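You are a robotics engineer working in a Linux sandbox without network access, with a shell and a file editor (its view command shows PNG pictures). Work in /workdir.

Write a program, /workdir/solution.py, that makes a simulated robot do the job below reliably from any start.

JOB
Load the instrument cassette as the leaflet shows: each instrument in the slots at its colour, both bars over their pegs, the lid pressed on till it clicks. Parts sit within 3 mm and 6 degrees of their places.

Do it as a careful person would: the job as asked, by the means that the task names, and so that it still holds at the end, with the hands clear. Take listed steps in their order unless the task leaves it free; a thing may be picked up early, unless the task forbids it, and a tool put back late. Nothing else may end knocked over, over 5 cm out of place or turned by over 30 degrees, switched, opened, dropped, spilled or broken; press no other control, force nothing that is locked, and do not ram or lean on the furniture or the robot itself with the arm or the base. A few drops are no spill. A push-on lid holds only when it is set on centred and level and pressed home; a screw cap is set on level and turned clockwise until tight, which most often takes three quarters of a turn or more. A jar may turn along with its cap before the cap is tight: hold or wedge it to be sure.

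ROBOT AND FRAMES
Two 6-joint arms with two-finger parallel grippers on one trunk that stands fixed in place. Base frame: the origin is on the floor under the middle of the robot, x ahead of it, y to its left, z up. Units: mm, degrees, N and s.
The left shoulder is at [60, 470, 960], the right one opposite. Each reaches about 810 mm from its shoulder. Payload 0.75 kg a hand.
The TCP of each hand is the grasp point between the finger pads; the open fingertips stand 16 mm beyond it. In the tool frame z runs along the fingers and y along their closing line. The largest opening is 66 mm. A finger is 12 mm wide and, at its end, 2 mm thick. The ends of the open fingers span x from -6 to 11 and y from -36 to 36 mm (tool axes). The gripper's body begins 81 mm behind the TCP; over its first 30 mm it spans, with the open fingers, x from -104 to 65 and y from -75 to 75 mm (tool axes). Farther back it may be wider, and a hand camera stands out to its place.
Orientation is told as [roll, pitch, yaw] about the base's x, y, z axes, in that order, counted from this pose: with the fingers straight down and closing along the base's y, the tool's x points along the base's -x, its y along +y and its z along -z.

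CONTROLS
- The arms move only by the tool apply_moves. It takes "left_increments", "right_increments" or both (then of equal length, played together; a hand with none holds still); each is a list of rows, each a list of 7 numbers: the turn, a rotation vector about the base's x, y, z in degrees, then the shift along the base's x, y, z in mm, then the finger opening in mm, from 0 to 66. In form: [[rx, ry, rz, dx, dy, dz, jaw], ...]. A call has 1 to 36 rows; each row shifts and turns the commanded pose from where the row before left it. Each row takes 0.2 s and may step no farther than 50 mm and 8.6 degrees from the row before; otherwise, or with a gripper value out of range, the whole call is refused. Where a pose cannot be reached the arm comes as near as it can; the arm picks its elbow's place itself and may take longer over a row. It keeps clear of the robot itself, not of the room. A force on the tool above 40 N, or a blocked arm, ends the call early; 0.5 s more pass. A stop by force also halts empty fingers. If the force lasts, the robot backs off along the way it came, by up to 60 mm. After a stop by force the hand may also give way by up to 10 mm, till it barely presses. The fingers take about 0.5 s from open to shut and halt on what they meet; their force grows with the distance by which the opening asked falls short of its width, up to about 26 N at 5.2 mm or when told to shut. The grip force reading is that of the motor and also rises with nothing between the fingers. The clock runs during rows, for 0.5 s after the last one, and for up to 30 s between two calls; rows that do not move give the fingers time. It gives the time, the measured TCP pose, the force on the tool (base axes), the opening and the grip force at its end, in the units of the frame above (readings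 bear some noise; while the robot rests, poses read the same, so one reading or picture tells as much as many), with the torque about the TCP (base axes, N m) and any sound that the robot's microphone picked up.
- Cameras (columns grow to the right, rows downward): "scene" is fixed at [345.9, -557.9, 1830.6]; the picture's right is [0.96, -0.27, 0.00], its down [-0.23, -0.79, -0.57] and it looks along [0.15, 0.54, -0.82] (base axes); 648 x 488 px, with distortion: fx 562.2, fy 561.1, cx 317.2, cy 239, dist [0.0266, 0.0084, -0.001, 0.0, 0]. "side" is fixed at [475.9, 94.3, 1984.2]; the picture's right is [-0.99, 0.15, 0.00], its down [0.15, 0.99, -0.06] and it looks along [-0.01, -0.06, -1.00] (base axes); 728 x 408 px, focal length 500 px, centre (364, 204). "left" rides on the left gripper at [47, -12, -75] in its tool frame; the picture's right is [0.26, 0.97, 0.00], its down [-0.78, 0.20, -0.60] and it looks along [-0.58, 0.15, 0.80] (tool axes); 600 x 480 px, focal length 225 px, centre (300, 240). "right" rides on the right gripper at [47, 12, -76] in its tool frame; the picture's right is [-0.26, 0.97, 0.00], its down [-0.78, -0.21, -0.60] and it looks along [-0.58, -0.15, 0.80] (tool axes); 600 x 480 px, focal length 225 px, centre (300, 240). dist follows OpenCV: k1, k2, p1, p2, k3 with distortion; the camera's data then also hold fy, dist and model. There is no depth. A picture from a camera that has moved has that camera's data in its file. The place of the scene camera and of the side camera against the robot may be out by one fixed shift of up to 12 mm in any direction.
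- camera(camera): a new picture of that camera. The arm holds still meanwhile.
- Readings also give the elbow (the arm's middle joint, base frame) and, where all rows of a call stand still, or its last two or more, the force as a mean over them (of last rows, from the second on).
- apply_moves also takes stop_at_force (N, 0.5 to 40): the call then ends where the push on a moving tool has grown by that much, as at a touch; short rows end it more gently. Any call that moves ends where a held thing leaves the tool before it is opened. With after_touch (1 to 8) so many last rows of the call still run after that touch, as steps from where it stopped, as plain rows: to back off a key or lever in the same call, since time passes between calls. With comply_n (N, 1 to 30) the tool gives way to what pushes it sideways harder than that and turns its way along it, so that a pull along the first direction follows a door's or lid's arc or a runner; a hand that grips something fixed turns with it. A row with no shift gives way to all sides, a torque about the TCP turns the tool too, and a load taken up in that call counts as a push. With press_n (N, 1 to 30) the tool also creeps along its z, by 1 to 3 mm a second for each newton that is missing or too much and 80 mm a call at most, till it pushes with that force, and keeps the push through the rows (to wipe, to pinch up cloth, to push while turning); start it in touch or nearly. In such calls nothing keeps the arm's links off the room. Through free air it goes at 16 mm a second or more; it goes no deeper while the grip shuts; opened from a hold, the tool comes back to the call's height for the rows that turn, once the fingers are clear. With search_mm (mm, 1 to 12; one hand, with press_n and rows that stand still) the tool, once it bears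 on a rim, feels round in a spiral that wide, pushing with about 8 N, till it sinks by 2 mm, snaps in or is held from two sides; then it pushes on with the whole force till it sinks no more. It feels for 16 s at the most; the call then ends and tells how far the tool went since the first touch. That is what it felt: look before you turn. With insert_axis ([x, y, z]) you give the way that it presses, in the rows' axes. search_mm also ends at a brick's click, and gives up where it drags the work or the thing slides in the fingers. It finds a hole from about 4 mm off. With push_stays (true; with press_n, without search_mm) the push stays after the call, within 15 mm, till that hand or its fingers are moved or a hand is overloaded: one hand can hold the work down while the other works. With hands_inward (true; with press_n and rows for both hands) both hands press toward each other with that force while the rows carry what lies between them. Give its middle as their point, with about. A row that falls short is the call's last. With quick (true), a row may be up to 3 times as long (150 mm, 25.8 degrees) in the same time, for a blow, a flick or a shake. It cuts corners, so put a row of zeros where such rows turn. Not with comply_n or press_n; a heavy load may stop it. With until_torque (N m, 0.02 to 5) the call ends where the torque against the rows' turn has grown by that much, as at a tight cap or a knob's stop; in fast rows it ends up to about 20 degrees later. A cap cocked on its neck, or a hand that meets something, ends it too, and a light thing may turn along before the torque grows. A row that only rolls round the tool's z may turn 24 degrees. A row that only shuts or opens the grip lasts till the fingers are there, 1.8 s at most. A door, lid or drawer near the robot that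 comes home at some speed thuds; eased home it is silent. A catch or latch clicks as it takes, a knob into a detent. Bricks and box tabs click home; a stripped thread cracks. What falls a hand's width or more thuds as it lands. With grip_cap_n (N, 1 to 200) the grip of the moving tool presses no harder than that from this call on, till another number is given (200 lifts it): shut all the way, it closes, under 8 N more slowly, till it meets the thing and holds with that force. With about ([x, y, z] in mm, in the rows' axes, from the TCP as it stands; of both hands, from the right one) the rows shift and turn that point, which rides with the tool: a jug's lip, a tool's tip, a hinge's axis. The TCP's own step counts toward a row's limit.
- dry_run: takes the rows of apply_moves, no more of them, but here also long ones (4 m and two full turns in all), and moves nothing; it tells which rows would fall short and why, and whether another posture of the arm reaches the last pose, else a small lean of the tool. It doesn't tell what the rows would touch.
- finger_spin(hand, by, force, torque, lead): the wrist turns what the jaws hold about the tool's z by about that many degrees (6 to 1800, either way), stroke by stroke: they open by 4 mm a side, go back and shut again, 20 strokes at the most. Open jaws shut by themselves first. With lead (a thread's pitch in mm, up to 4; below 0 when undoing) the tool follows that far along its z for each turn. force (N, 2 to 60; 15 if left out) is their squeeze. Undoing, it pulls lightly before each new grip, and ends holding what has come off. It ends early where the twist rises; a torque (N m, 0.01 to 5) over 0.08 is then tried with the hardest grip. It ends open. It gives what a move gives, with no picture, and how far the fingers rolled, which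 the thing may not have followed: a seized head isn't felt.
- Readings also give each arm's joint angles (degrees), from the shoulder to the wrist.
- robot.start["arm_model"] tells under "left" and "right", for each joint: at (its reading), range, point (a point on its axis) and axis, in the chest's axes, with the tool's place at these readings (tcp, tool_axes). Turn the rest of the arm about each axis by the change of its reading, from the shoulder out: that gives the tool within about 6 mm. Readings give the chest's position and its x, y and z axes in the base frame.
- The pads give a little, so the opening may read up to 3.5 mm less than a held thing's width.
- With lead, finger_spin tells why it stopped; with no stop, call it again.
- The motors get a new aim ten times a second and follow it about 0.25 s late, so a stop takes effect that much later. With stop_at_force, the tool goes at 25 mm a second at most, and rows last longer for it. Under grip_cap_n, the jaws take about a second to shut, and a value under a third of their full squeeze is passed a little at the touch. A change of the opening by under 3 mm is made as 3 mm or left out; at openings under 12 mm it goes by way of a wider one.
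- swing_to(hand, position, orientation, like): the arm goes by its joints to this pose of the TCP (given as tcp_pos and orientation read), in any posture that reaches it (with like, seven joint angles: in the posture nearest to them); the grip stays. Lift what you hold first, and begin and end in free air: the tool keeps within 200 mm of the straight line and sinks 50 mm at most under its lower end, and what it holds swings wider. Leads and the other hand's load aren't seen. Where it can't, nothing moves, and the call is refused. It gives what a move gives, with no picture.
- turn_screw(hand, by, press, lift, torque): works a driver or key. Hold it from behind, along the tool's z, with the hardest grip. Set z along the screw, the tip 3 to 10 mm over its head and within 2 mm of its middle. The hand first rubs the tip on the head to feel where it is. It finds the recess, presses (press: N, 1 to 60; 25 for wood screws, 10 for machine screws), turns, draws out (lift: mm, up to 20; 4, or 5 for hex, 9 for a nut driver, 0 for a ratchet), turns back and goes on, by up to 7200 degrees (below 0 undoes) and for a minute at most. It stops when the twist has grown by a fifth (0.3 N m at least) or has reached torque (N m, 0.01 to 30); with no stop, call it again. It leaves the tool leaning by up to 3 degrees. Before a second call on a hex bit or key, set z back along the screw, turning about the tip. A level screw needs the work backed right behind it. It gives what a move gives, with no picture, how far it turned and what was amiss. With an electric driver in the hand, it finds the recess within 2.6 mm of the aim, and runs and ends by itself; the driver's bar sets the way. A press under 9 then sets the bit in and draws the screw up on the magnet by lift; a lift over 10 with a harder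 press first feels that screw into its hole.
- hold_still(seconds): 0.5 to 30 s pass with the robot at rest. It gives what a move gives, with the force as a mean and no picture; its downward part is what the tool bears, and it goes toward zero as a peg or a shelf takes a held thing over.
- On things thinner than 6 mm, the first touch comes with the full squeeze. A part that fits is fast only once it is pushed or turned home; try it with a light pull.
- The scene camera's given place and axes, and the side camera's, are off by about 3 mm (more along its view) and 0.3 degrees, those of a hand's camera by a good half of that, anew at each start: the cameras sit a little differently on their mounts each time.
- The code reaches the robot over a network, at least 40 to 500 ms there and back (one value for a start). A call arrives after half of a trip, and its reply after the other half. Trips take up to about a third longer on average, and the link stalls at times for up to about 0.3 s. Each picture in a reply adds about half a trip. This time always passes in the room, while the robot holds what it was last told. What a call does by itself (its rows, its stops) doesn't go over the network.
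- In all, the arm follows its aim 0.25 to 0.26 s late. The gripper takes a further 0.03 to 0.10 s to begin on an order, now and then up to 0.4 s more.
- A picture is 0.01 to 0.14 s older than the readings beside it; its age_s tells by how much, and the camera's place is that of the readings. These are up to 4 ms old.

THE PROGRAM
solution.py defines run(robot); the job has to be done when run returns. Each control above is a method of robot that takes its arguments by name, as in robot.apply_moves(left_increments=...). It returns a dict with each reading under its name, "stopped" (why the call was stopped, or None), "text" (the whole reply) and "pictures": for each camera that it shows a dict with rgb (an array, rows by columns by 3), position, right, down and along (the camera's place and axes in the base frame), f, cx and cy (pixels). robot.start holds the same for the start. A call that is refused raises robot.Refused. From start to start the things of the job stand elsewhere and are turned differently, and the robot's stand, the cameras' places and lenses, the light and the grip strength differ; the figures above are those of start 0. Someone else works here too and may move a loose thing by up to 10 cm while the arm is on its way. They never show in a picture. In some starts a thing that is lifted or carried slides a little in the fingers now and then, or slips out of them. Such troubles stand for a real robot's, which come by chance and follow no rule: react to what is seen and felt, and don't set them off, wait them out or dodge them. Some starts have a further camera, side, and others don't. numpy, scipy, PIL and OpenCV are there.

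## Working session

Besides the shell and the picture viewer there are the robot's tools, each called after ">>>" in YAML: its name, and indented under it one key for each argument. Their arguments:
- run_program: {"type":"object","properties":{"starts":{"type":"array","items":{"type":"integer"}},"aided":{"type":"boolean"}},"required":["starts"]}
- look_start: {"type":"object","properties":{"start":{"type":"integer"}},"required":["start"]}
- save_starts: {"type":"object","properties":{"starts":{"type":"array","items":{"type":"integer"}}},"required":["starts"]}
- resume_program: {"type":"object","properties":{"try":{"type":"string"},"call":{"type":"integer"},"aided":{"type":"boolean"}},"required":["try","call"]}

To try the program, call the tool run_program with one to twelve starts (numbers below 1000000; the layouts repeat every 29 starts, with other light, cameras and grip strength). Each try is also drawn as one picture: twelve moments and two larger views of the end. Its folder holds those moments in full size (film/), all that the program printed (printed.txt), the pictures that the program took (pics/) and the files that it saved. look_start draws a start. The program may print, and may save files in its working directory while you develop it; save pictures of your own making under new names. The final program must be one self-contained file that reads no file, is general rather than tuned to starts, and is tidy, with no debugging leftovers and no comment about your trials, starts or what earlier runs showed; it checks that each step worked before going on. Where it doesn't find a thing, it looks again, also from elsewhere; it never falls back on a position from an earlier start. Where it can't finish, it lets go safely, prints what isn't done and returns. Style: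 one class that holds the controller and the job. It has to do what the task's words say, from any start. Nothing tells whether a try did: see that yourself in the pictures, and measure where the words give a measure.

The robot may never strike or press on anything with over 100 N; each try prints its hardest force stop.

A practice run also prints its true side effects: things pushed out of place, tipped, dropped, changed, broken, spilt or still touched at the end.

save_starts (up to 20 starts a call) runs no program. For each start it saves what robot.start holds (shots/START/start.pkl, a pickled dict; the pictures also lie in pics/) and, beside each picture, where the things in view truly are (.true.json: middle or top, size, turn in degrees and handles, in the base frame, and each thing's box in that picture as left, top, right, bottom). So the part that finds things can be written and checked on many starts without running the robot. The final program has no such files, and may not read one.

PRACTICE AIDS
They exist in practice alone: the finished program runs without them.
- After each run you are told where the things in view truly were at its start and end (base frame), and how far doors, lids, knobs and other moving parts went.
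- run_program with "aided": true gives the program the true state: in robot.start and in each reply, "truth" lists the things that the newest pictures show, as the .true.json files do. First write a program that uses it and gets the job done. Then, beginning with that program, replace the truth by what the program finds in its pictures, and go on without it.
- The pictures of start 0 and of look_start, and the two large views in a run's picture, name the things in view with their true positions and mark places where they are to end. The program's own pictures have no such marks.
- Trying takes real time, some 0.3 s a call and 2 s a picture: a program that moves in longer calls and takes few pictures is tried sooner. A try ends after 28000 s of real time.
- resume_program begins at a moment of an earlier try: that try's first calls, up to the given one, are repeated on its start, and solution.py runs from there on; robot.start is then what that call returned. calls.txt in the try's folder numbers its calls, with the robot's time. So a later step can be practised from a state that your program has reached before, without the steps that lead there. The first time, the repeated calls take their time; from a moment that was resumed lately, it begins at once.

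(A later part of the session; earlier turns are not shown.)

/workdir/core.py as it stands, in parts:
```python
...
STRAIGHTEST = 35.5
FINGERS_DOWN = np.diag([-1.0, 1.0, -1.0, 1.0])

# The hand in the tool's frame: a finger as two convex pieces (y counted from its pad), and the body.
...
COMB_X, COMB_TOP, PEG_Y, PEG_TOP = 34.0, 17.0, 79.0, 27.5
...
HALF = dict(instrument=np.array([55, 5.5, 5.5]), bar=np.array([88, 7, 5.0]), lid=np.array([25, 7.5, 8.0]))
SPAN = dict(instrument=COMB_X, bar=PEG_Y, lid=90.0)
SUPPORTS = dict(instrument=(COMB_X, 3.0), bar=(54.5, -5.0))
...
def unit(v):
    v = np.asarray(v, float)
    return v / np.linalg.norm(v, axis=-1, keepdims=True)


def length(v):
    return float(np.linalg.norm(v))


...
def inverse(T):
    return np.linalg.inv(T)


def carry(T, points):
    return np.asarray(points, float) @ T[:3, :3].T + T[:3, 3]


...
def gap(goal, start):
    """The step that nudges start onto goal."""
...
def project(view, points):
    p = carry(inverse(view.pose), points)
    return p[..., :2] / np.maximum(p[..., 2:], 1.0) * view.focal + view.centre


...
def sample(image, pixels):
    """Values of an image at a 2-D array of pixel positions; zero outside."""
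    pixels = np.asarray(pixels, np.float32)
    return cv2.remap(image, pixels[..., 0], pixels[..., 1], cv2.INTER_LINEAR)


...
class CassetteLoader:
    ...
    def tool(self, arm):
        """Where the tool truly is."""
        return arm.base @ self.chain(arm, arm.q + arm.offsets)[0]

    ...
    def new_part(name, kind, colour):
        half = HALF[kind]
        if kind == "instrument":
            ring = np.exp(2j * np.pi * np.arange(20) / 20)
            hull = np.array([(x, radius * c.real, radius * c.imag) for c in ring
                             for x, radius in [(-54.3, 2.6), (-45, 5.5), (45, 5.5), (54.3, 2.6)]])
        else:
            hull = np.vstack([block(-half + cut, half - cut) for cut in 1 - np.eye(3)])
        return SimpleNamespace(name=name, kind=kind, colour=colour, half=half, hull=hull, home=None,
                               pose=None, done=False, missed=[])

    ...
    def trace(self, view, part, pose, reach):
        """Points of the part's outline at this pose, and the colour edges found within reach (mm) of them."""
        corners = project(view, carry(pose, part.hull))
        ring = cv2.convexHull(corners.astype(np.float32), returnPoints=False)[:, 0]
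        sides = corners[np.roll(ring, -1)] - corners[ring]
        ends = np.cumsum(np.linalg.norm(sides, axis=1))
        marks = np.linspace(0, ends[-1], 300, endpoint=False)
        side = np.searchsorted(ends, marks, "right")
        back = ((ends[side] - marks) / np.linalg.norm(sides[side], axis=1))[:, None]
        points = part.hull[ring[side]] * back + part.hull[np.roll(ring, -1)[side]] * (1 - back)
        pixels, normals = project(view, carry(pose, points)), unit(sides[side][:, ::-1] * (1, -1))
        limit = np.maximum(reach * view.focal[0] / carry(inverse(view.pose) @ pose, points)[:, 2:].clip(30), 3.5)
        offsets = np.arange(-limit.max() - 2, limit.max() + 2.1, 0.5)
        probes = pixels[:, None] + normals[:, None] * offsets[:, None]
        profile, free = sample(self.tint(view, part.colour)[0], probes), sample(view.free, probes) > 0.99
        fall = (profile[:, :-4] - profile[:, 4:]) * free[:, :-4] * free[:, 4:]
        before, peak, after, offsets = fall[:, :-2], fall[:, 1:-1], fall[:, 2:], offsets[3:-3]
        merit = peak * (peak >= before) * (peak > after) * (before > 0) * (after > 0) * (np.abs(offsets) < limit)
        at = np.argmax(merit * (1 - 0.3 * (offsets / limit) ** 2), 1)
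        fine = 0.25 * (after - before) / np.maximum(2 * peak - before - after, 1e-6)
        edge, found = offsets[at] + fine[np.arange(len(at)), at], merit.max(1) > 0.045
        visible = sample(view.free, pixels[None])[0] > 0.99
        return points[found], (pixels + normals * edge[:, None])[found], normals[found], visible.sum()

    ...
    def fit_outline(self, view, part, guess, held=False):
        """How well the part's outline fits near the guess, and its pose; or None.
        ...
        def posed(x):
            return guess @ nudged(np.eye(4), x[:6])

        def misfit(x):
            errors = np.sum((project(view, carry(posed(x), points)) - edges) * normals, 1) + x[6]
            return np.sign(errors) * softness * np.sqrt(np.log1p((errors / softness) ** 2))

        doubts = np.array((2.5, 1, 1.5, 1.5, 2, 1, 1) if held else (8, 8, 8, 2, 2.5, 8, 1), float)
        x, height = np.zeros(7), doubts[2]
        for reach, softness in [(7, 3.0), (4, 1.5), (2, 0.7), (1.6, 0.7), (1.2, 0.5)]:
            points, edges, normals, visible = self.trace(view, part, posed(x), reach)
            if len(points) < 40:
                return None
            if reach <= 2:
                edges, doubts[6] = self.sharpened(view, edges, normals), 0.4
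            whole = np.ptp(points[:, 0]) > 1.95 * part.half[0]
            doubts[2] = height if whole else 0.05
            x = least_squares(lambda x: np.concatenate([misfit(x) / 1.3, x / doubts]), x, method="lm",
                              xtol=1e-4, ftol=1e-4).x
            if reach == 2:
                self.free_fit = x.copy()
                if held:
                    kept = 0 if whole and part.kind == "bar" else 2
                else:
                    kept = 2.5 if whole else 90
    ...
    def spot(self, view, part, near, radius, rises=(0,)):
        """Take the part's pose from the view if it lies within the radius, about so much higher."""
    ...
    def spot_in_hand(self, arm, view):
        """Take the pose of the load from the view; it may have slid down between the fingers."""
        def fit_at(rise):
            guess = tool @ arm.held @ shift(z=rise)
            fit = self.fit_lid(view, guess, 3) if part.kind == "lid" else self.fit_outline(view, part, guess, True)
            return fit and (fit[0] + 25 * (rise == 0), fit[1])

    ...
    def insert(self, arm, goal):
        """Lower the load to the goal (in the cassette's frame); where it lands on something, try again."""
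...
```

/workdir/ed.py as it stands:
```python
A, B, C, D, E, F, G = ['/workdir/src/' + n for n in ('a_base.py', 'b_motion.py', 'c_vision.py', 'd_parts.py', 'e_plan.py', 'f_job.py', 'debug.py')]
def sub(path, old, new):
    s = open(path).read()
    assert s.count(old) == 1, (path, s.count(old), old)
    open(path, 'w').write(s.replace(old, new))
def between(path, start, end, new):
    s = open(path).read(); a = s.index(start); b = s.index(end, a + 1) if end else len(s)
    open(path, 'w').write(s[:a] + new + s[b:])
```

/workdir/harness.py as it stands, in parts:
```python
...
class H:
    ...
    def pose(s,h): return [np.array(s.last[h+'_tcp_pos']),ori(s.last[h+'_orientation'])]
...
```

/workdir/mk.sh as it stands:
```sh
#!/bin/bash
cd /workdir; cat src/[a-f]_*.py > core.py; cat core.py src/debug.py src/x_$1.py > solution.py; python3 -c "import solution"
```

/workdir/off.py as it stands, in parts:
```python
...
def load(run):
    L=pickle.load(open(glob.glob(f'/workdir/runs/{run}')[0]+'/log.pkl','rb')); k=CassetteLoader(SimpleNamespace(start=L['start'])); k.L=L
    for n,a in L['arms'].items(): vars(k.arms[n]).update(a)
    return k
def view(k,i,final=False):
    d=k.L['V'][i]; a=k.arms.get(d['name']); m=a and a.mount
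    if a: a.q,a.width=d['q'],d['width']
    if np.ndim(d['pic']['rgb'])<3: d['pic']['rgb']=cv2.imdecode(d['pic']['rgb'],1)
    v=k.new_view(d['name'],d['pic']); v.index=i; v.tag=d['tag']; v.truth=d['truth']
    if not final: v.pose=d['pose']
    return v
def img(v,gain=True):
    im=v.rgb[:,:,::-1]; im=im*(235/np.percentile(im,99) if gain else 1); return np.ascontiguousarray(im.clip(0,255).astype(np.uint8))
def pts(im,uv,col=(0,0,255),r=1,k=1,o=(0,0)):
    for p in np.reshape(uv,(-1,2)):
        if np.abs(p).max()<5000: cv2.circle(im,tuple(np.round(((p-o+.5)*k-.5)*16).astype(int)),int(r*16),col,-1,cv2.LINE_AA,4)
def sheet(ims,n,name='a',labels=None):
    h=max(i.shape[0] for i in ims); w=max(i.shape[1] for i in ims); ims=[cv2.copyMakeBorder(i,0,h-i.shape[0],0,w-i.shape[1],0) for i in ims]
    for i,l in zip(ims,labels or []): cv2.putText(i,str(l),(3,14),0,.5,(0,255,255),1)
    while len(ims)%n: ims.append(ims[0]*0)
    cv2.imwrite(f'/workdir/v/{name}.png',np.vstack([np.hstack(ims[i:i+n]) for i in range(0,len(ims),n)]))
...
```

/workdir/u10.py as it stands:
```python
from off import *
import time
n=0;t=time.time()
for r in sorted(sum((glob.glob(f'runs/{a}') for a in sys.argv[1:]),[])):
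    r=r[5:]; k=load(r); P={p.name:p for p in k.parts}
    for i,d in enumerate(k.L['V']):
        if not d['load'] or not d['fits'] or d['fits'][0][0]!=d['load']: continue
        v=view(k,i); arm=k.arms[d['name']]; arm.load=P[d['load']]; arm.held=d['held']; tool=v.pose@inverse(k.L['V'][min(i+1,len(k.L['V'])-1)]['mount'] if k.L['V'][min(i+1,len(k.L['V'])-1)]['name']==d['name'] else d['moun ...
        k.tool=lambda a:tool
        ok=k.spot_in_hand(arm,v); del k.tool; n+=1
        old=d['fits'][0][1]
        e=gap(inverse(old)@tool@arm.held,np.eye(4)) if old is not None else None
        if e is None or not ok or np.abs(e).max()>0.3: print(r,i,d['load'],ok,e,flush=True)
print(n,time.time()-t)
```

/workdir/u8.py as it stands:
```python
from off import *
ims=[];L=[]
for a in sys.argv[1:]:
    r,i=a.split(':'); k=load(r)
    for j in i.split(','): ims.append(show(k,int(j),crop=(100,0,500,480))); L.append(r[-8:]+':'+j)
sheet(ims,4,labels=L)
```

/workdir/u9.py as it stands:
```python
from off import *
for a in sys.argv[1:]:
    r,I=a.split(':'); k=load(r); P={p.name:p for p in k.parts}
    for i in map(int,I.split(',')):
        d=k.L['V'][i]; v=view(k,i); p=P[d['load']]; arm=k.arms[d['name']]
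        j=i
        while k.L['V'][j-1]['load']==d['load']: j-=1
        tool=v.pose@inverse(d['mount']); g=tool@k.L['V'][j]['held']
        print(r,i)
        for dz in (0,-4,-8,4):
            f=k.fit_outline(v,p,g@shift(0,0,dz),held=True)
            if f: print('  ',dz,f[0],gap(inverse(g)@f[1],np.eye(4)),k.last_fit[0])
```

```bash
cd /workdir && sed -i 's/(0,-4,-8,4)/(0,-4,-8,3)/; s/g=tool@k.L\[.V.\]\[j\]\[.held.\]/g=tool@d["held"]/' u9.py && python3 u9.py 024_start131:36,37,21 024_start132:59,63,64 029_start152:52 024_start118:52; python3 u8.py 024_start131:36 024_start132:59,63 029_start152:52
```

```text
024_start131 36
   0 132.1309324642231 [ 0.1  -0.08  0.   -0.    0.   -0.09] (182, 139, 186, -0.31, 0)
   -4 189.9846641920374 [ 1.83 -0.5  -2.67 -0.   -0.   -0.09] (187, 140, 190, 0.01, 1)
   -8 116.18705011091643 [ 5.28 -1.35 -8.    0.   -0.   -0.03] (180, 144, 191, 0.63, 0)
   3 115.69104033094249 [-0.29  0.4   3.   -0.    0.   -0.1 ] (174, 154, 187, -0.74, 0)
024_start131 37
   0 143.31710727566693 [-0.24 -0.11  0.    0.    0.    0.05] (180, 145, 186, -0.16, 0)
   -4 196.83159626841797 [ 1.45 -0.51 -2.61  0.   -0.    0.08] (183, 148, 188, 0.13, 1)
   -8 117.54640234990393 [ 4.96 -1.35 -8.    0.   -0.    0.15] (175, 147, 191, 0.65, 0)
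   3 119.047530433568 [-1.33  0.38  3.    0.    0.   -0.04] (177, 139, 183, -0.53, 0)
024_start131 21
   0 125.54838046707688 [ 0.47 -0.21 -0.   -0.    0.   -0.14] (183, 141, 186, -0.47, 0)
   -4 140.99995502737067 [ 3.02 -0.86 -4.    0.   -0.   -0.13] (181, 141, 189, 0.0, 0)
   -8 132.5700491095968 [ 5.54 -1.53 -8.    0.   -0.   -0.09] (182, 147, 193, 0.45, 0)
   3 98.83758394891751 [-0.1   0.27  3.    0.    0.   -0.14] (173, 152, 186, -0.87, 0)
024_start132 59
   0 190.40368001175509 [-0.16  0.07  0.    0.    0.   -0.16] (231, 200, 232, 0.37, 0)
   -4 224.67427731668687 [ 1.74 -0.13 -1.44  0.    0.26 -0.19] (236, 203, 237, 0.64, 1)
   -8 145.18931498094872 [ 0.36 -0.55 -4.58  0.    0.45 -0.21] (225, 194, 238, 1.19, 1)
   3 193.18410273946003 [-3.22  0.49  3.   -0.    0.   -0.17] (224, 196, 223, -0.2, 0)
024_start132 63
   0 187.38761045637503 [ 0.27  0.31 -0.   -0.    0.    0.31] (201, 194, 195, -0.31, 0)
   -4 250.72487615116358 [ 1.4  -0.24 -3.3   0.    0.    0.28] (208, 205, 208, 0.25, 1)
   -8 231.63715416386893 [ 2.62 -0.68 -5.92  0.    0.61  0.14] (214, 209, 224, 0.63, 1)
   3 135.21853806547284 [-0.77  0.81  3.   -0.    0.    0.35] (190, 184, 187, -0.83, 0)
024_start132 64
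   0 180.44078088769672 [-0.04  0.02 -0.   -0.    0.   -0.04] (196, 188, 193, -0.33, 0)
   -4 245.72568463250514 [ 1.3  -0.55 -3.27  0.    0.42 -0.16] (203, 198, 207, 0.18, 1)
   -8 225.27197384180815 [ 2.2  -0.99 -6.    0.    0.37 -0.17] (209, 203, 225, 0.63, 1)
   3 128.50878673375232 [-1.05  0.52  3.   -0.    0.   -0.01] (189, 182, 187, -0.87, 0)
029_start152 52
   0 268.08420630920745 [ 0.07 -0.02  0.18  0.   -0.   -0.1 ] (234, 221, 236, 0.2, 1)
   -4 250.8821709819439 [-1.08 -0.34 -2.42  0.   -0.61 -0.  ] (239, 226, 243, 0.6, 1)
   -8 204.9818526732075 [-1.88 -0.67 -5.28  0.   -0.42 -0.02] (245, 233, 251, 1.06, 1)
   3 204.87704882470143 [ 0.97  0.33  3.   -0.   -0.   -0.12] (228, 210, 227, -0.27, 0)
024_start118 52
   0 233.73339094026923 [-0.89  0.02  0.4   0.   -0.75  0.21] (194, 184, 197, 0.06, 1)
   -4 224.98866652639785 [-2.49 -0.35 -1.87  0.   -0.72  0.21] (198, 190, 204, 0.46, 1)
   -8 182.49043973011302 [-4.44 -0.79 -4.57  0.   -0.72  0.21] (200, 189, 227, 0.9, 1)
   3 175.831245740754 [ 1.93  0.49  3.   -0.   -0.    0.03] (190, 182, 180, -0.3, 0)
```

View /workdir/v/a.png

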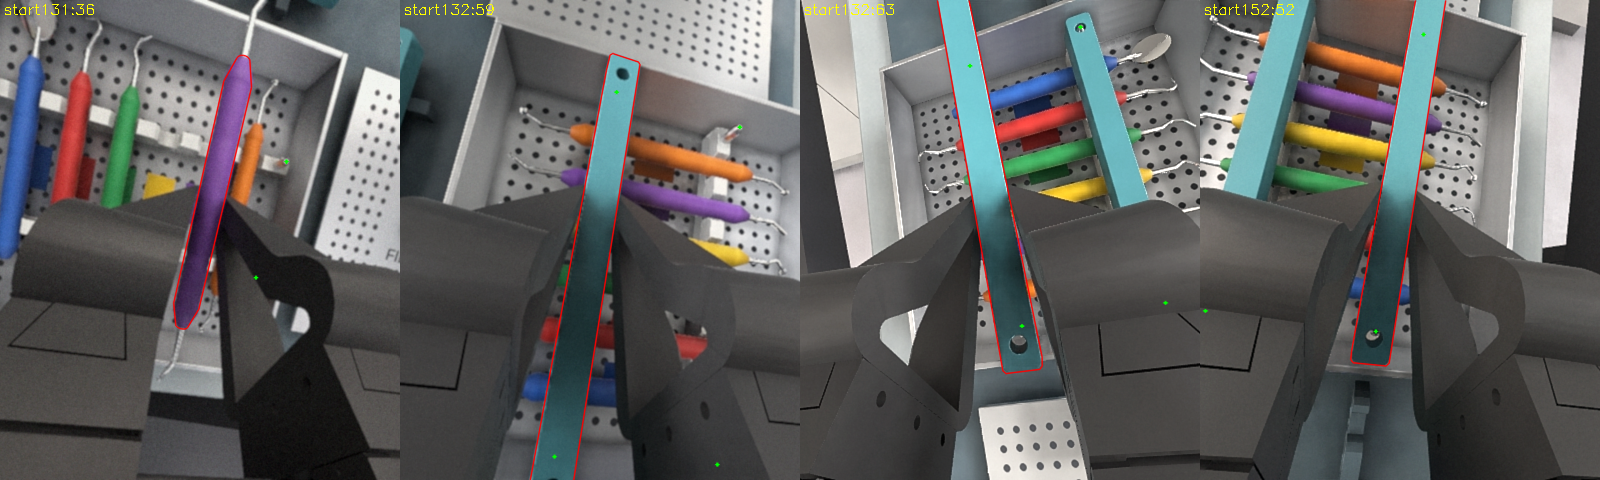

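```bash
cd /workdir && cat > /tmp/q.py <<'E'
import sys; sys.path.insert(0,'/workdir')
from off import *
ims=[]
for r,i in [('029_start152',52),('024_start132',63),('024_start131',36)]:
    k=load(r); P={p.name:p for p in k.parts}; d=k.L['V'][i]; v=view(k,i); p=P[d['load']]; T=d['fits'][0][1]
    pt,ed,no,vis=k.trace(v,p,T,1.2); o=np.argsort(pt[:,0]); print(v.rgb.shape,pt[o[[0,1,-2,-1]]],ed[o[[0,1,-2,-1]]],project(v,carry(T,[(88,0,5),(-88,0,5),(79,0,5),(-79,0,5)])))
    im=img(v); pts(im,ed); ims.append(im)
sheet(ims,3)
E
python3 /tmp/q.py
```

```text
(480, 600, 3) [[-88.     4.25   4.  ]
 [-88.     3.22   4.  ]
 [ 80.97   7.    -4.  ]
 [ 82.33   7.    -4.  ]] [[257.51 362.97]
 [260.37 363.18]
 [314.22   4.39]
 [314.76   2.27]] [[334.95 -23.9 ]
 [269.39 365.07]
 [332.42  -8.9 ]
 [273.82 338.8 ]]
(480, 600, 3) [[-81.26   7.    -4.  ]
 [-79.9    7.    -4.  ]
 [ 88.    -0.72   4.  ]
 [ 88.     0.3    4.  ]] [[269.92   1.4 ]
 [270.1    3.64]
 [320.33 370.94]
 [323.21 370.6 ]] [[322.17 372.3 ]
 [246.58 -26.62]
 [316.99 344.97]
 [249.45 -11.46]]
(480, 600, 3) [[-51.39  -3.34   1.08]
 [-50.56  -3.58   1.16]
 [ 54.3    0.43   2.53]
 [ 54.3   -0.29   2.55]] [[290.55 321.41]
 [291.49 319.71]
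 [343.5   56.31]
 [344.96  57.03]] [[370.8  -51.26]
 [264.43 406.18]
 [364.27 -23.18]
 [268.96 386.73]]
```

View /workdir/v/a.png

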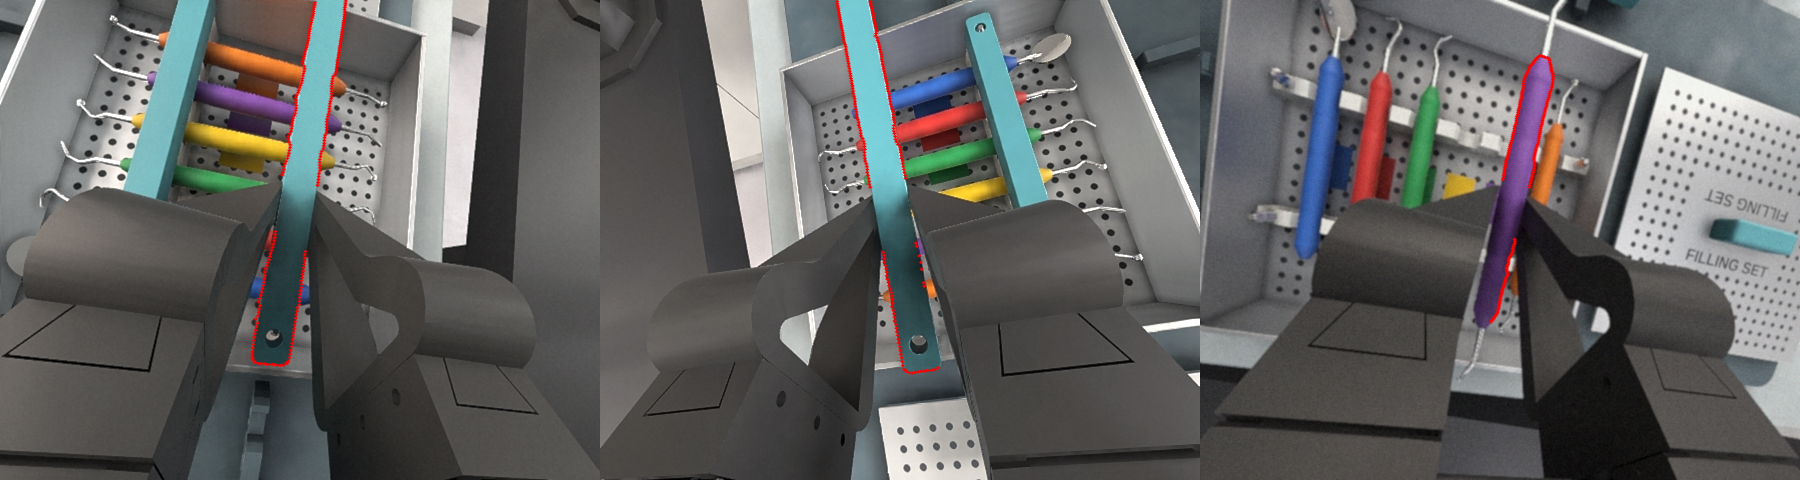

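```bash
cd /workdir && python3 - <<'E'
from ed import *
sub(D,"            whole = np.ptp(points[:, 0]) > 1.95 * part.half[0]\n","            whole = all(length((normals @ end).clip(0)) > 1.5 for end in (axis, -axis))\n")
sub(D,"        x, height = np.zeros(7), doubts[2]\n","        axis = unit(project(view, carry(guess, (1, 0, 0))) - project(view, guess[:3, 3]))\n        x, height = np.zeros(7), doubts[2]\n")
sub(D,"25 * (rise == 0)","30 * (rise == 0)")
E
./mk.sh job; python3 u10.py '029*' '024*' 2>&1 | cut -c1-200 | head -60
cat > u11.py <<'E'
from off import *
import core,time
n=0;t=time.time();W=0
for r in sorted(sum((glob.glob(f'runs/{a}') for a in sys.argv[1:]),[])):
    r=r[5:]; k=load(r); P={p.name:p for p in k.parts}
    for i,d in enumerate(k.L['V']):
        if d['load'] or not d['fits']: continue
        v=view(k,i)
        for name,old in d['fits']:
            for p in k.parts: p.pose=d['parts'][p.name]
            p=P[name]
            if p.kind=='lid' or old is None or p.pose is None or length((p.pose-old)[:3,3])>25: continue
            ok=k.spot(v,p,p.pose,30); n+=1; W+=k.last_fit[0][4]
            e=gap(inverse(old)@p.pose,np.eye(4))
            if not ok or np.abs(e).max()>0.5: print(r,i,name,ok,e,k.last_fit[0],(inverse(d['cassette'])@p.pose)[:3,3],flush=True)
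print(n,W,time.time()-t)
E
python3 u11.py '029*' '024*' 2>&1 | cut -c1-200 | head -50
```

```text
024_start116 53 first bar True [-0.58 -0.03  0.09 -0.   -0.44  0.1 ]
024_start118 51 second bar True [-2.62 -0.53 -3.05  0.   -0.32  0.1 ]
024_start118 52 second bar True [-0.38 -0.1  -0.51  0.   -0.    0.01]
024_start119 47 first bar True [ 1.3  -0.12 -0.83  0.    0.42 -0.08]
024_start119 48 first bar True [ 0.02 -0.1  -0.38 -0.   -0.26  0.07]
024_start123 62 second bar True [-0.39 -0.09 -0.54 -0.   -0.44  0.08]
024_start123 63 second bar True [-0.15 -0.09 -0.6  -0.    0.07 -0.01]
024_start125 15 green instrument True [-0.44 -0.12 -0.73  0.   -0.    0.01]
024_start125 51 second bar True [-0.17  0.07  0.52 -0.   -0.    0.  ]
024_start125 52 second bar True [-0.11  0.03  0.36 -0.    0.   -0.02]
024_start126 46 first bar True [ 0.12 -0.06 -0.4  -0.   -0.18  0.03]
024_start126 47 first bar True [ 0.41 -0.01 -0.1  -0.    0.2  -0.04]
024_start131 21 red instrument True [ 0.7  -0.12 -0.9   0.   -0.   -0.05]
024_start131 31 orange instrument True [ 0.81 -0.17 -1.16  0.   -0.   -0.03]
024_start131 36 purple instrument True [ 0.45 -0.11 -0.68  0.   -0.    0.  ]
024_start132 58 first bar True [ 0.72 -0.1  -0.71  0.   -0.    0.01]
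024_start135 31 orange instrument True [-0.24 -0.06 -0.46 -0.   -0.   -0.  ]
024_start135 53 second bar True [-0.04 -0.1  -0.78  0.    0.45 -0.08]
024_start135 57 second bar True [-0.56  0.    0.1   0.   -0.54  0.09]
024_start135 58 second bar True [ 0.65 -0.02 -0.36 -0.    0.77 -0.12]
029_start148 52 first bar True [ 0.01 -0.09 -0.67 -0.   -0.4   0.06]
029_start148 57 second bar True [-0.31  0.4   3.02  0.   -0.18  0.05]
029_start148 58 second bar True [-0.36  0.4   3.    0.   -1.87  0.31]
029_start148 59 second bar True [-0.34  0.37  3.    0.01 -1.85  0.28]
029_start148 60 second bar True [-0.32  0.38  3.   -0.   -0.   -0.  ]
029_start152 58 second bar True [ 4.03 -0.82 -8.31  0.   -1.49  0.16]
029_start152 59 second bar True [ 5.73 -0.96 -9.92  0.   -0.73  0.06]
029_start162 26 blue instrument True [-0.55 -0.18 -1.35 -0.   -0.   -0.02]
029_start162 47 first bar True [-1.88  0.19  1.27  0.   -0.4   0.06]
029_start162 48 first bar True [ 0.71 -0.11 -0.76  0.   -0.02  0.  ]
029_start162 52 second bar True [-0.1   0.41  3.   -0.   -0.   -0.01]
029_start162 53 second bar True [-0.11  0.41  3.   -0.   -0.    0.  ]
029_start165 47 first bar True [ 0.41 -0.02 -0.17  0.    0.16 -0.02]
029_start165 51 second bar True [ 0.32 -0.1  -0.64 -0.    0.25 -0.04]
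029_start165 52 second bar True [ 0.33 -0.12 -0.76  0.    0.19 -0.04]
029_start167 47 first bar True [ 2.14 -0.    0.08 -0.    1.18 -0.17]
029_start167 48 first bar True [ 0.04 -0.07 -0.58  0.    0.38 -0.06]
029_start170 52 second bar True [-0.16 -0.07 -0.45  0.    0.    0.  ]
029_start170 53 second bar True [-0.15 -0.06 -0.42  0.    0.    0.  ]
029_start171 47 first bar True [ 0.59 -0.1  -0.76  0.   -0.09  0.02]
029_start171 48 first bar True [ 1.87 -0.37 -2.67  0.   -0.48  0.09]
029_start171 52 first bar True [-2.46  0.    0.08 -0.01 -1.69  0.23]
029_start171 59 second bar True [ 0.44 -0.2  -1.4  -0.    0.02 -0.01]
029_start171 60 second bar True [ 0.2  -0.09 -0.65  0.   -0.    0.  ]
029_start172 25 blue instrument True [-0.27 -0.14 -1.04  0.   -0.   -0.05]
029_start172 40 yellow instrument True [-3.24 -1.01 -6.7   0.   -0.    0.05]
029_start172 41 yellow instrument True [-0.37 -0.17 -1.07  0.   -0.   -0.01]
029_start172 51 second bar True [ 0.37 -1.25 -9.93  0.   -0.14  0.01]
029_start172 52 second bar True [-5.99 -1.26 -9.28  0.01  1.61 -0.29]
029_start172 53 second bar True [-8.13 -1.21 -9.83  0.    0.04  0.  ]
029_start173 51 second bar True [-3.25  0.43  3.   -0.    0.   -0.  ]
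029_start173 52 second bar True [-2.02  0.15  0.99  0.   -0.54  0.09]
487 72.86381554603577
024_start116 50 red instrument True [ 0.35  0.09 -0.55 -0.    0.    0.02] (281, 255, 281, -0.05, 1) [-0.76 37.55 11.9 ]
024_start118 43 red instrument True [ 0.01  0.12 -0.72 -0.    0.   -0.01] (275, 267, 279, 0.04, 1) [-0.16 37.69 12.2 ]
024_start119 51 second bar True [ 0.17  0.05 -1.04 -0.   -0.   -0.  ] (287, 284, 289, 0.15, 0) [145.46  -7.7    7.44]
024_start123 56 second bar True [ 1.48  0.75 -2.38 -0.   -0.    0.  ] (276, 266, 276, -0.63, 0) [147.07  -8.66   7.62]
024_start123 59 second bar True [ 1.55  0.79 -2.53 -0.   -0.   -0.01] (276, 271, 277, -0.57, 0) [148.1   -9.97   7.47]
024_start127 46 first bar True [-0.   -0.1   0.57 -0.    0.    0.  ] (300, 298, 300, -0.02, 1) [144.64 191.27  10.3 ]
029_start168 44 blue instrument True [ 0.71  0.41 -1.35 -0.   -0.   -0.01] (285, 252, 286, -0.25, 0) [ 0.69 62.78 12.76]
029_start168 53 second bar True [ 0.4   1.96 -3.66  0.02 -1.55 -0.84] (300, 283, 300, 0.41, 1) [189.3   -5.49  -5.49]
029_start168 55 second bar True [ 0.51  0.5  -1.2   0.   -0.3  -0.12] (300, 280, 300, 0.51, 1) [189.24  -7.12  -5.88]
029_start168 56 second bar True [ 0.22  0.63 -1.16  0.01 -0.44 -0.24] (300, 279, 300, 0.4, 1) [189.68  -5.78  -5.87]
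029_start168 58 second bar True [ 0.96  1.2  -2.71 -0.   -0.9  -0.4 ] (300, 279, 300, 0.52, 1) [189.76  -7.12  -6.91]
029_start168 59 second bar True [ 0.29  0.52 -1.01  0.01 -0.36 -0.19] (300, 276, 300, 0.43, 1) [189.94  -6.96  -6.58]
029_start168 60 second bar True [ 0.2   2.23 -4.24  0.04 -2.73 -1.44] (300, 281, 300, 0.52, 1) [190.93  -5.09  -8.89]
805 771 144.49106645584106
```

```bash
cd /workdir && sed -i "s/dz,f\[0\],/dz,round(f[0]),/" u9.py; python3 u9.py 029_start172:40,41 024_start118:51 029_start171:48,52 029_start167:47 029_start162:47 029_start152:58; python3 u8.py 029_start172:40 024_start118:51 029_start171:48 029_start167:47
```

```text
029_start172 40
   0 164 [ 0.25  0.39  0.   -0.   -0.    0.03] (194, 166, 212, -0.16, 0)
   -4 217 [ 0.3   0.4   0.1  -0.   -0.    0.03] (195, 169, 214, -0.17, 1)
   -8 198 [-2.58 -0.46 -5.6  -0.   -0.    0.08] (195, 160, 217, 0.42, 1)
   3 145 [ 0.52  0.81  3.   -0.   -0.    0.08] (190, 178, 209, -0.68, 0)
029_start172 41
   0 178 [-0.05 -0.02  0.   -0.   -0.    0.1 ] (195, 185, 213, -0.31, 0)
   -4 226 [-0.39 -0.17 -1.01 -0.   -0.    0.07] (199, 177, 217, -0.13, 1)
   -8 200 [ 2.38 -0.81 -5.48  0.   -0.    0.03] (197, 158, 217, 0.34, 1)
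   3 115 [-0.92  0.44  2.99 -0.    0.    0.02] (184, 162, 204, -0.82, 0)
024_start118 51
   0 166 [-0.97 -0.17  0.    0.   -0.   -0.03] (194, 181, 201, 0.46, 0)
   -4 195 [-3.37 -0.56 -2.19  0.   -0.69  0.14] (198, 183, 227, 0.74, 1)
   -8 23 [-0.4  -1.56 -8.    0.   -1.94  0.42] (185, 178, 239, 1.49, 0)
   3 171 [ 1.19  0.32  3.    0.   -0.   -0.04] (187, 171, 185, -0.05, 0)
029_start171 48
   0 220 [ 1.08  0.01  0.    0.    0.   -0.  ] (243, 229, 261, 0.36, 0)
   -4 251 [ 2.73 -0.24 -1.74  0.   -0.02  0.02] (246, 225, 264, 0.59, 1)
   -8 24 [-0.82 -1.05 -8.    0.    0.55 -0.07] (221, 204, 263, 1.6, 0)
   3 222 [-1.71  0.38  3.   -0.    0.    0.01] (239, 225, 240, -0.22, 0)
029_start171 52
   0 222 [-2.77 -0.16 -0.   -0.    0.    0.34] (247, 223, 257, -0.11, 0)
   -4 193 [ 0.66 -0.68 -4.    0.    0.    0.37] (244, 211, 261, 0.51, 0)
   -8 125 [ 5.41 -1.13 -7.99  0.    1.02  0.21] (240, 226, 265, 1.2, 0)
   3 192 [-5.31  0.2   3.   -0.    0.    0.35] (239, 223, 241, -0.66, 0)
029_start167 47
   0 215 [ 1.49  0.07 -0.    0.   -0.   -0.21] (242, 220, 250, 0.27, 0)
   -4 157 [-2.79 -0.45 -3.99  0.   -0.   -0.19] (244, 225, 265, 0.99, 0)
   -8 1 [ 4.75 -1.09 -8.    0.   -0.   -0.27] (222, 180, 266, 1.6, 0)
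   3 203 [ 4.77  0.46  3.    0.   -0.   -0.2 ] (236, 211, 238, -0.33, 0)
029_start162 47
   0 141 [ 1.88 -0.87  0.    0.    0.   -0.74] (234, 213, 242, 1.01, 0)
   -4 1 [ 5.52 -1.47 -3.99  0.   -0.18 -0.72] (230, 201, 263, 1.69, 0)
   3 191 [-1.06 -0.42  3.    0.    0.   -0.73] (224, 203, 232, 0.41, 0)
029_start152 58
   0 31 [-4.9   0.91 -0.01 -0.   -4.21  0.2 ] (208, 196, 257, -1.53, 0)
   -4 163 [-2.75  0.5  -4.   -0.   -5.12  0.3 ] (229, 220, 260, -0.9, 0)
   -8 294 [  1.19  -0.15 -10.55   0.    -6.23   0.41] (255, 245, 259, 0.13, 1)
   3 85 [-2.58  1.71  3.   -0.    0.15 -0.63] (186, 132, 257, -0.82, 0)
```

View /workdir/v/a.png

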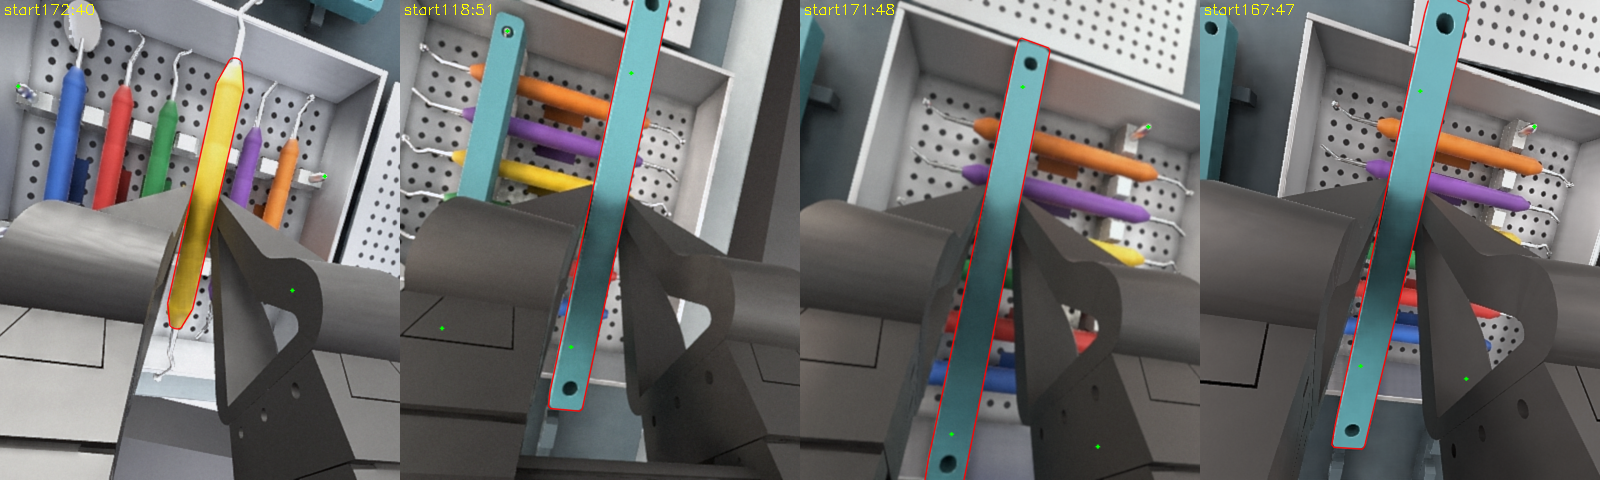

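```bash
cd /workdir && cat > /tmp/q.py <<'E'
import sys; sys.path.insert(0,'/workdir')
from off import *
ims=[]
for r,i in [('029_start172',46),('029_start167',47),('029_start171',48),('029_start171',45),('029_start171',61),('029_start152',52)]:
    k=load(r); d=k.L['V'][i]; v=view(k,i); T=d['fits'][0][1]
    for x in (79,-79):
        s=np.arange(-12,12,.1); g=np.stack(np.meshgrid(s+x,s,[5.]),-1)[:,:,0]
        im=sample(img(v),project(v,carry(T,g))); cv2.circle(im,(120,120),35,(0,0,255),1); ims.append(im)
sheet(ims,6)
E
python3 /tmp/q.py
```

```text
(no output)
```

View /workdir/v/a.png

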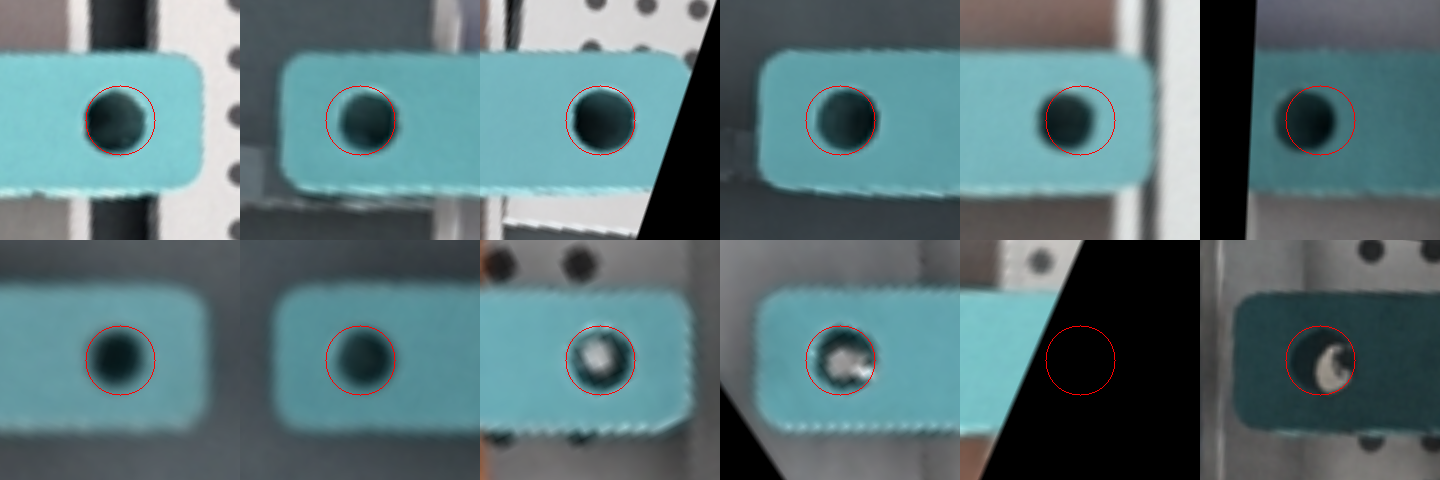

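```bash
cd /workdir && python3 - <<'E'
from ed import *
between(D,"        half = HALF[kind]\n","        return SimpleNamespace(name=name, kind",'''        half = HALF[kind]
        if kind == "instrument":
            hull = np.array([(x, *radius * spoke[:2]) for spoke in CIRCLE
                             for x, radius in [(-54.3, 2.6), (-45, 5.5), (45, 5.5), (54.3, 2.6)]])
        else:
            hull = np.vstack([np.sign(CIRCLE) * (half - 3) + 3 * CIRCLE + (0, 0, z) for z in (-half[2], half[2])])
''')
sub(A,"FINGERS_DOWN = np.diag([-1.0, 1.0, -1.0, 1.0])\n","FINGERS_DOWN = np.diag([-1.0, 1.0, -1.0, 1.0])\n")
sub(A,"SPAN = dict(",'''CIRCLE = np.array([(np.cos(angle), np.sin(angle), 0) for angle in np.radians(np.arange(9, 360, 18))])
BAR_HOLES = np.vstack([3 * CIRCLE + (x, 0, HALF["bar"][2]) for x in (PEG_Y, -PEG_Y)])
SPAN = dict(''')
sub(D,'''        pixels, normals = project(view, carry(pose, points)), unit(sides[side][:, ::-1] * (1, -1))
''','''        normals = unit(sides[side][:, ::-1] * (1, -1))
        if part.kind == "bar":
            rims = project(view, carry(pose, BAR_HOLES)).reshape(2, -1, 2)
            points = np.vstack([points, BAR_HOLES])
            normals = np.vstack([normals, *unit(rims.mean(1, keepdims=True) - rims)])
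        pixels = project(view, carry(pose, points))
''')
sub(D,"30 * (rise == 0)","65 * (rise == 0)")
E
./mk.sh job
cat > u12.py <<'E'
from off import *
R=[];ims=[];Lb=[]
for r in sorted(sum((glob.glob(f'runs/{a}') for a in sys.argv[1:]),[])):
    r=r[5:]; k=load(r); P={p.name:p for p in k.parts}
    for i,d in enumerate(k.L['V']):
        if not d['load'] or 'bar' not in d['load'] or not d['fits'] or d['fits'][0][0]!=d['load']: continue
        v=view(k,i); arm=k.arms[d['name']]; arm.load=P[d['load']]; arm.held=d['held']; nx=k.L['V'][min(i+1,len(k.L['V'])-1)]; tool=v.pose@inverse(nx['mount'] if nx['name']==d['name'] else d['mount'])
        k.tool=lambda a:tool
        ok=k.spot_in_hand(arm,v); del k.tool; T=tool@arm.held; f=k.fit_outline(v,arm.load,T,True)
        e=gap(inverse(d['held'])@arm.held,np.eye(4)); R.append([*e,*k.last_fit[0][3:]])
        if np.abs(e).max()>2.5 or abs(k.last_fit[0][3])>.6: print(r,i,e,k.last_fit[0])
        if not k.L['V'][i-1]['load']:
            row=[]
            for x in (79,-79):
                s=np.arange(-6,6,.15); g=np.stack(np.meshgrid(s+x,s,[5.]),-1)[:,:,0]
                im=sample(img(v),project(v,carry(T,g))); cv2.circle(im,(40,40),24,(0,0,255),1); row.append(im)
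            ims.append(np.hstack(row)); Lb.append(r[-3:]+':%d'%i)
R=np.array(R); print(len(R),R.mean(0)); print(np.percentile(R,[5,25,50,75,95],axis=0)); sheet(ims,9,labels=Lb)
E
python3 u12.py '029*' '024*'
```

```text
024_start127 49 [ 0.62 -0.65 -3.06  0.   -3.86 -0.32] (280, 265, 303, 0.05, 1)
024_start135 48 [ 0.11 -0.36 -1.99 -0.   -3.33  0.66] (282, 281, 301, 0.01, 1)
029_start148 57 [ 1.21  0.47  1.76  0.   -3.84  0.49] (178, 148, 182, 0.57, 1)
029_start152 58 [-2.54  0.43 -5.05 -0.   -5.04  0.29] (259, 238, 298, -0.71, 1)
029_start152 59 [ 3.39 -0.8  -8.81 -0.   -0.06  0.08] (296, 296, 300, 0.09, 1)
029_start171 49 [-0.71 -0.12 -1.82 -0.   -4.53  0.36] (283, 271, 300, -0.02, 1)
029_start171 59 [-0.07  0.23  2.58  0.    0.3  -1.01] (269, 251, 270, 0.06, 1)
029_start172 51 [  0.6    0.19 -10.85  -0.    -0.04  -0.54] (287, 280, 296, -0.16, 1)
029_start172 52 [  0.27  -1.5  -10.21  -0.     1.66   0.53] (293, 288, 298, -0.1, 1)
029_start172 53 [-3.84 -0.73 -8.93 -0.   -0.29 -1.4 ] (287, 282, 295, -0.02, 1)
029_start173 51 [ 0.11 -0.04  2.64  0.    0.27 -0.19] (242, 228, 240, 0.22, 1)
132 [ 0.07  0.08 -0.44  0.   -0.13  0.06  0.03  0.92]
[[-0.74 -0.44 -1.9  -0.   -1.87 -0.65 -0.23  0.  ]
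 [-0.32 -0.05 -0.83 -0.   -0.33 -0.15 -0.07  1.  ]
 [ 0.11  0.05 -0.16  0.    0.   -0.02  0.03  1.  ]
 [ 0.39  0.25  0.37  0.    0.24  0.14  0.12  1.  ]
 [ 1.19  0.68  1.49  0.    1.23  1.18  0.34  1.  ]]
```

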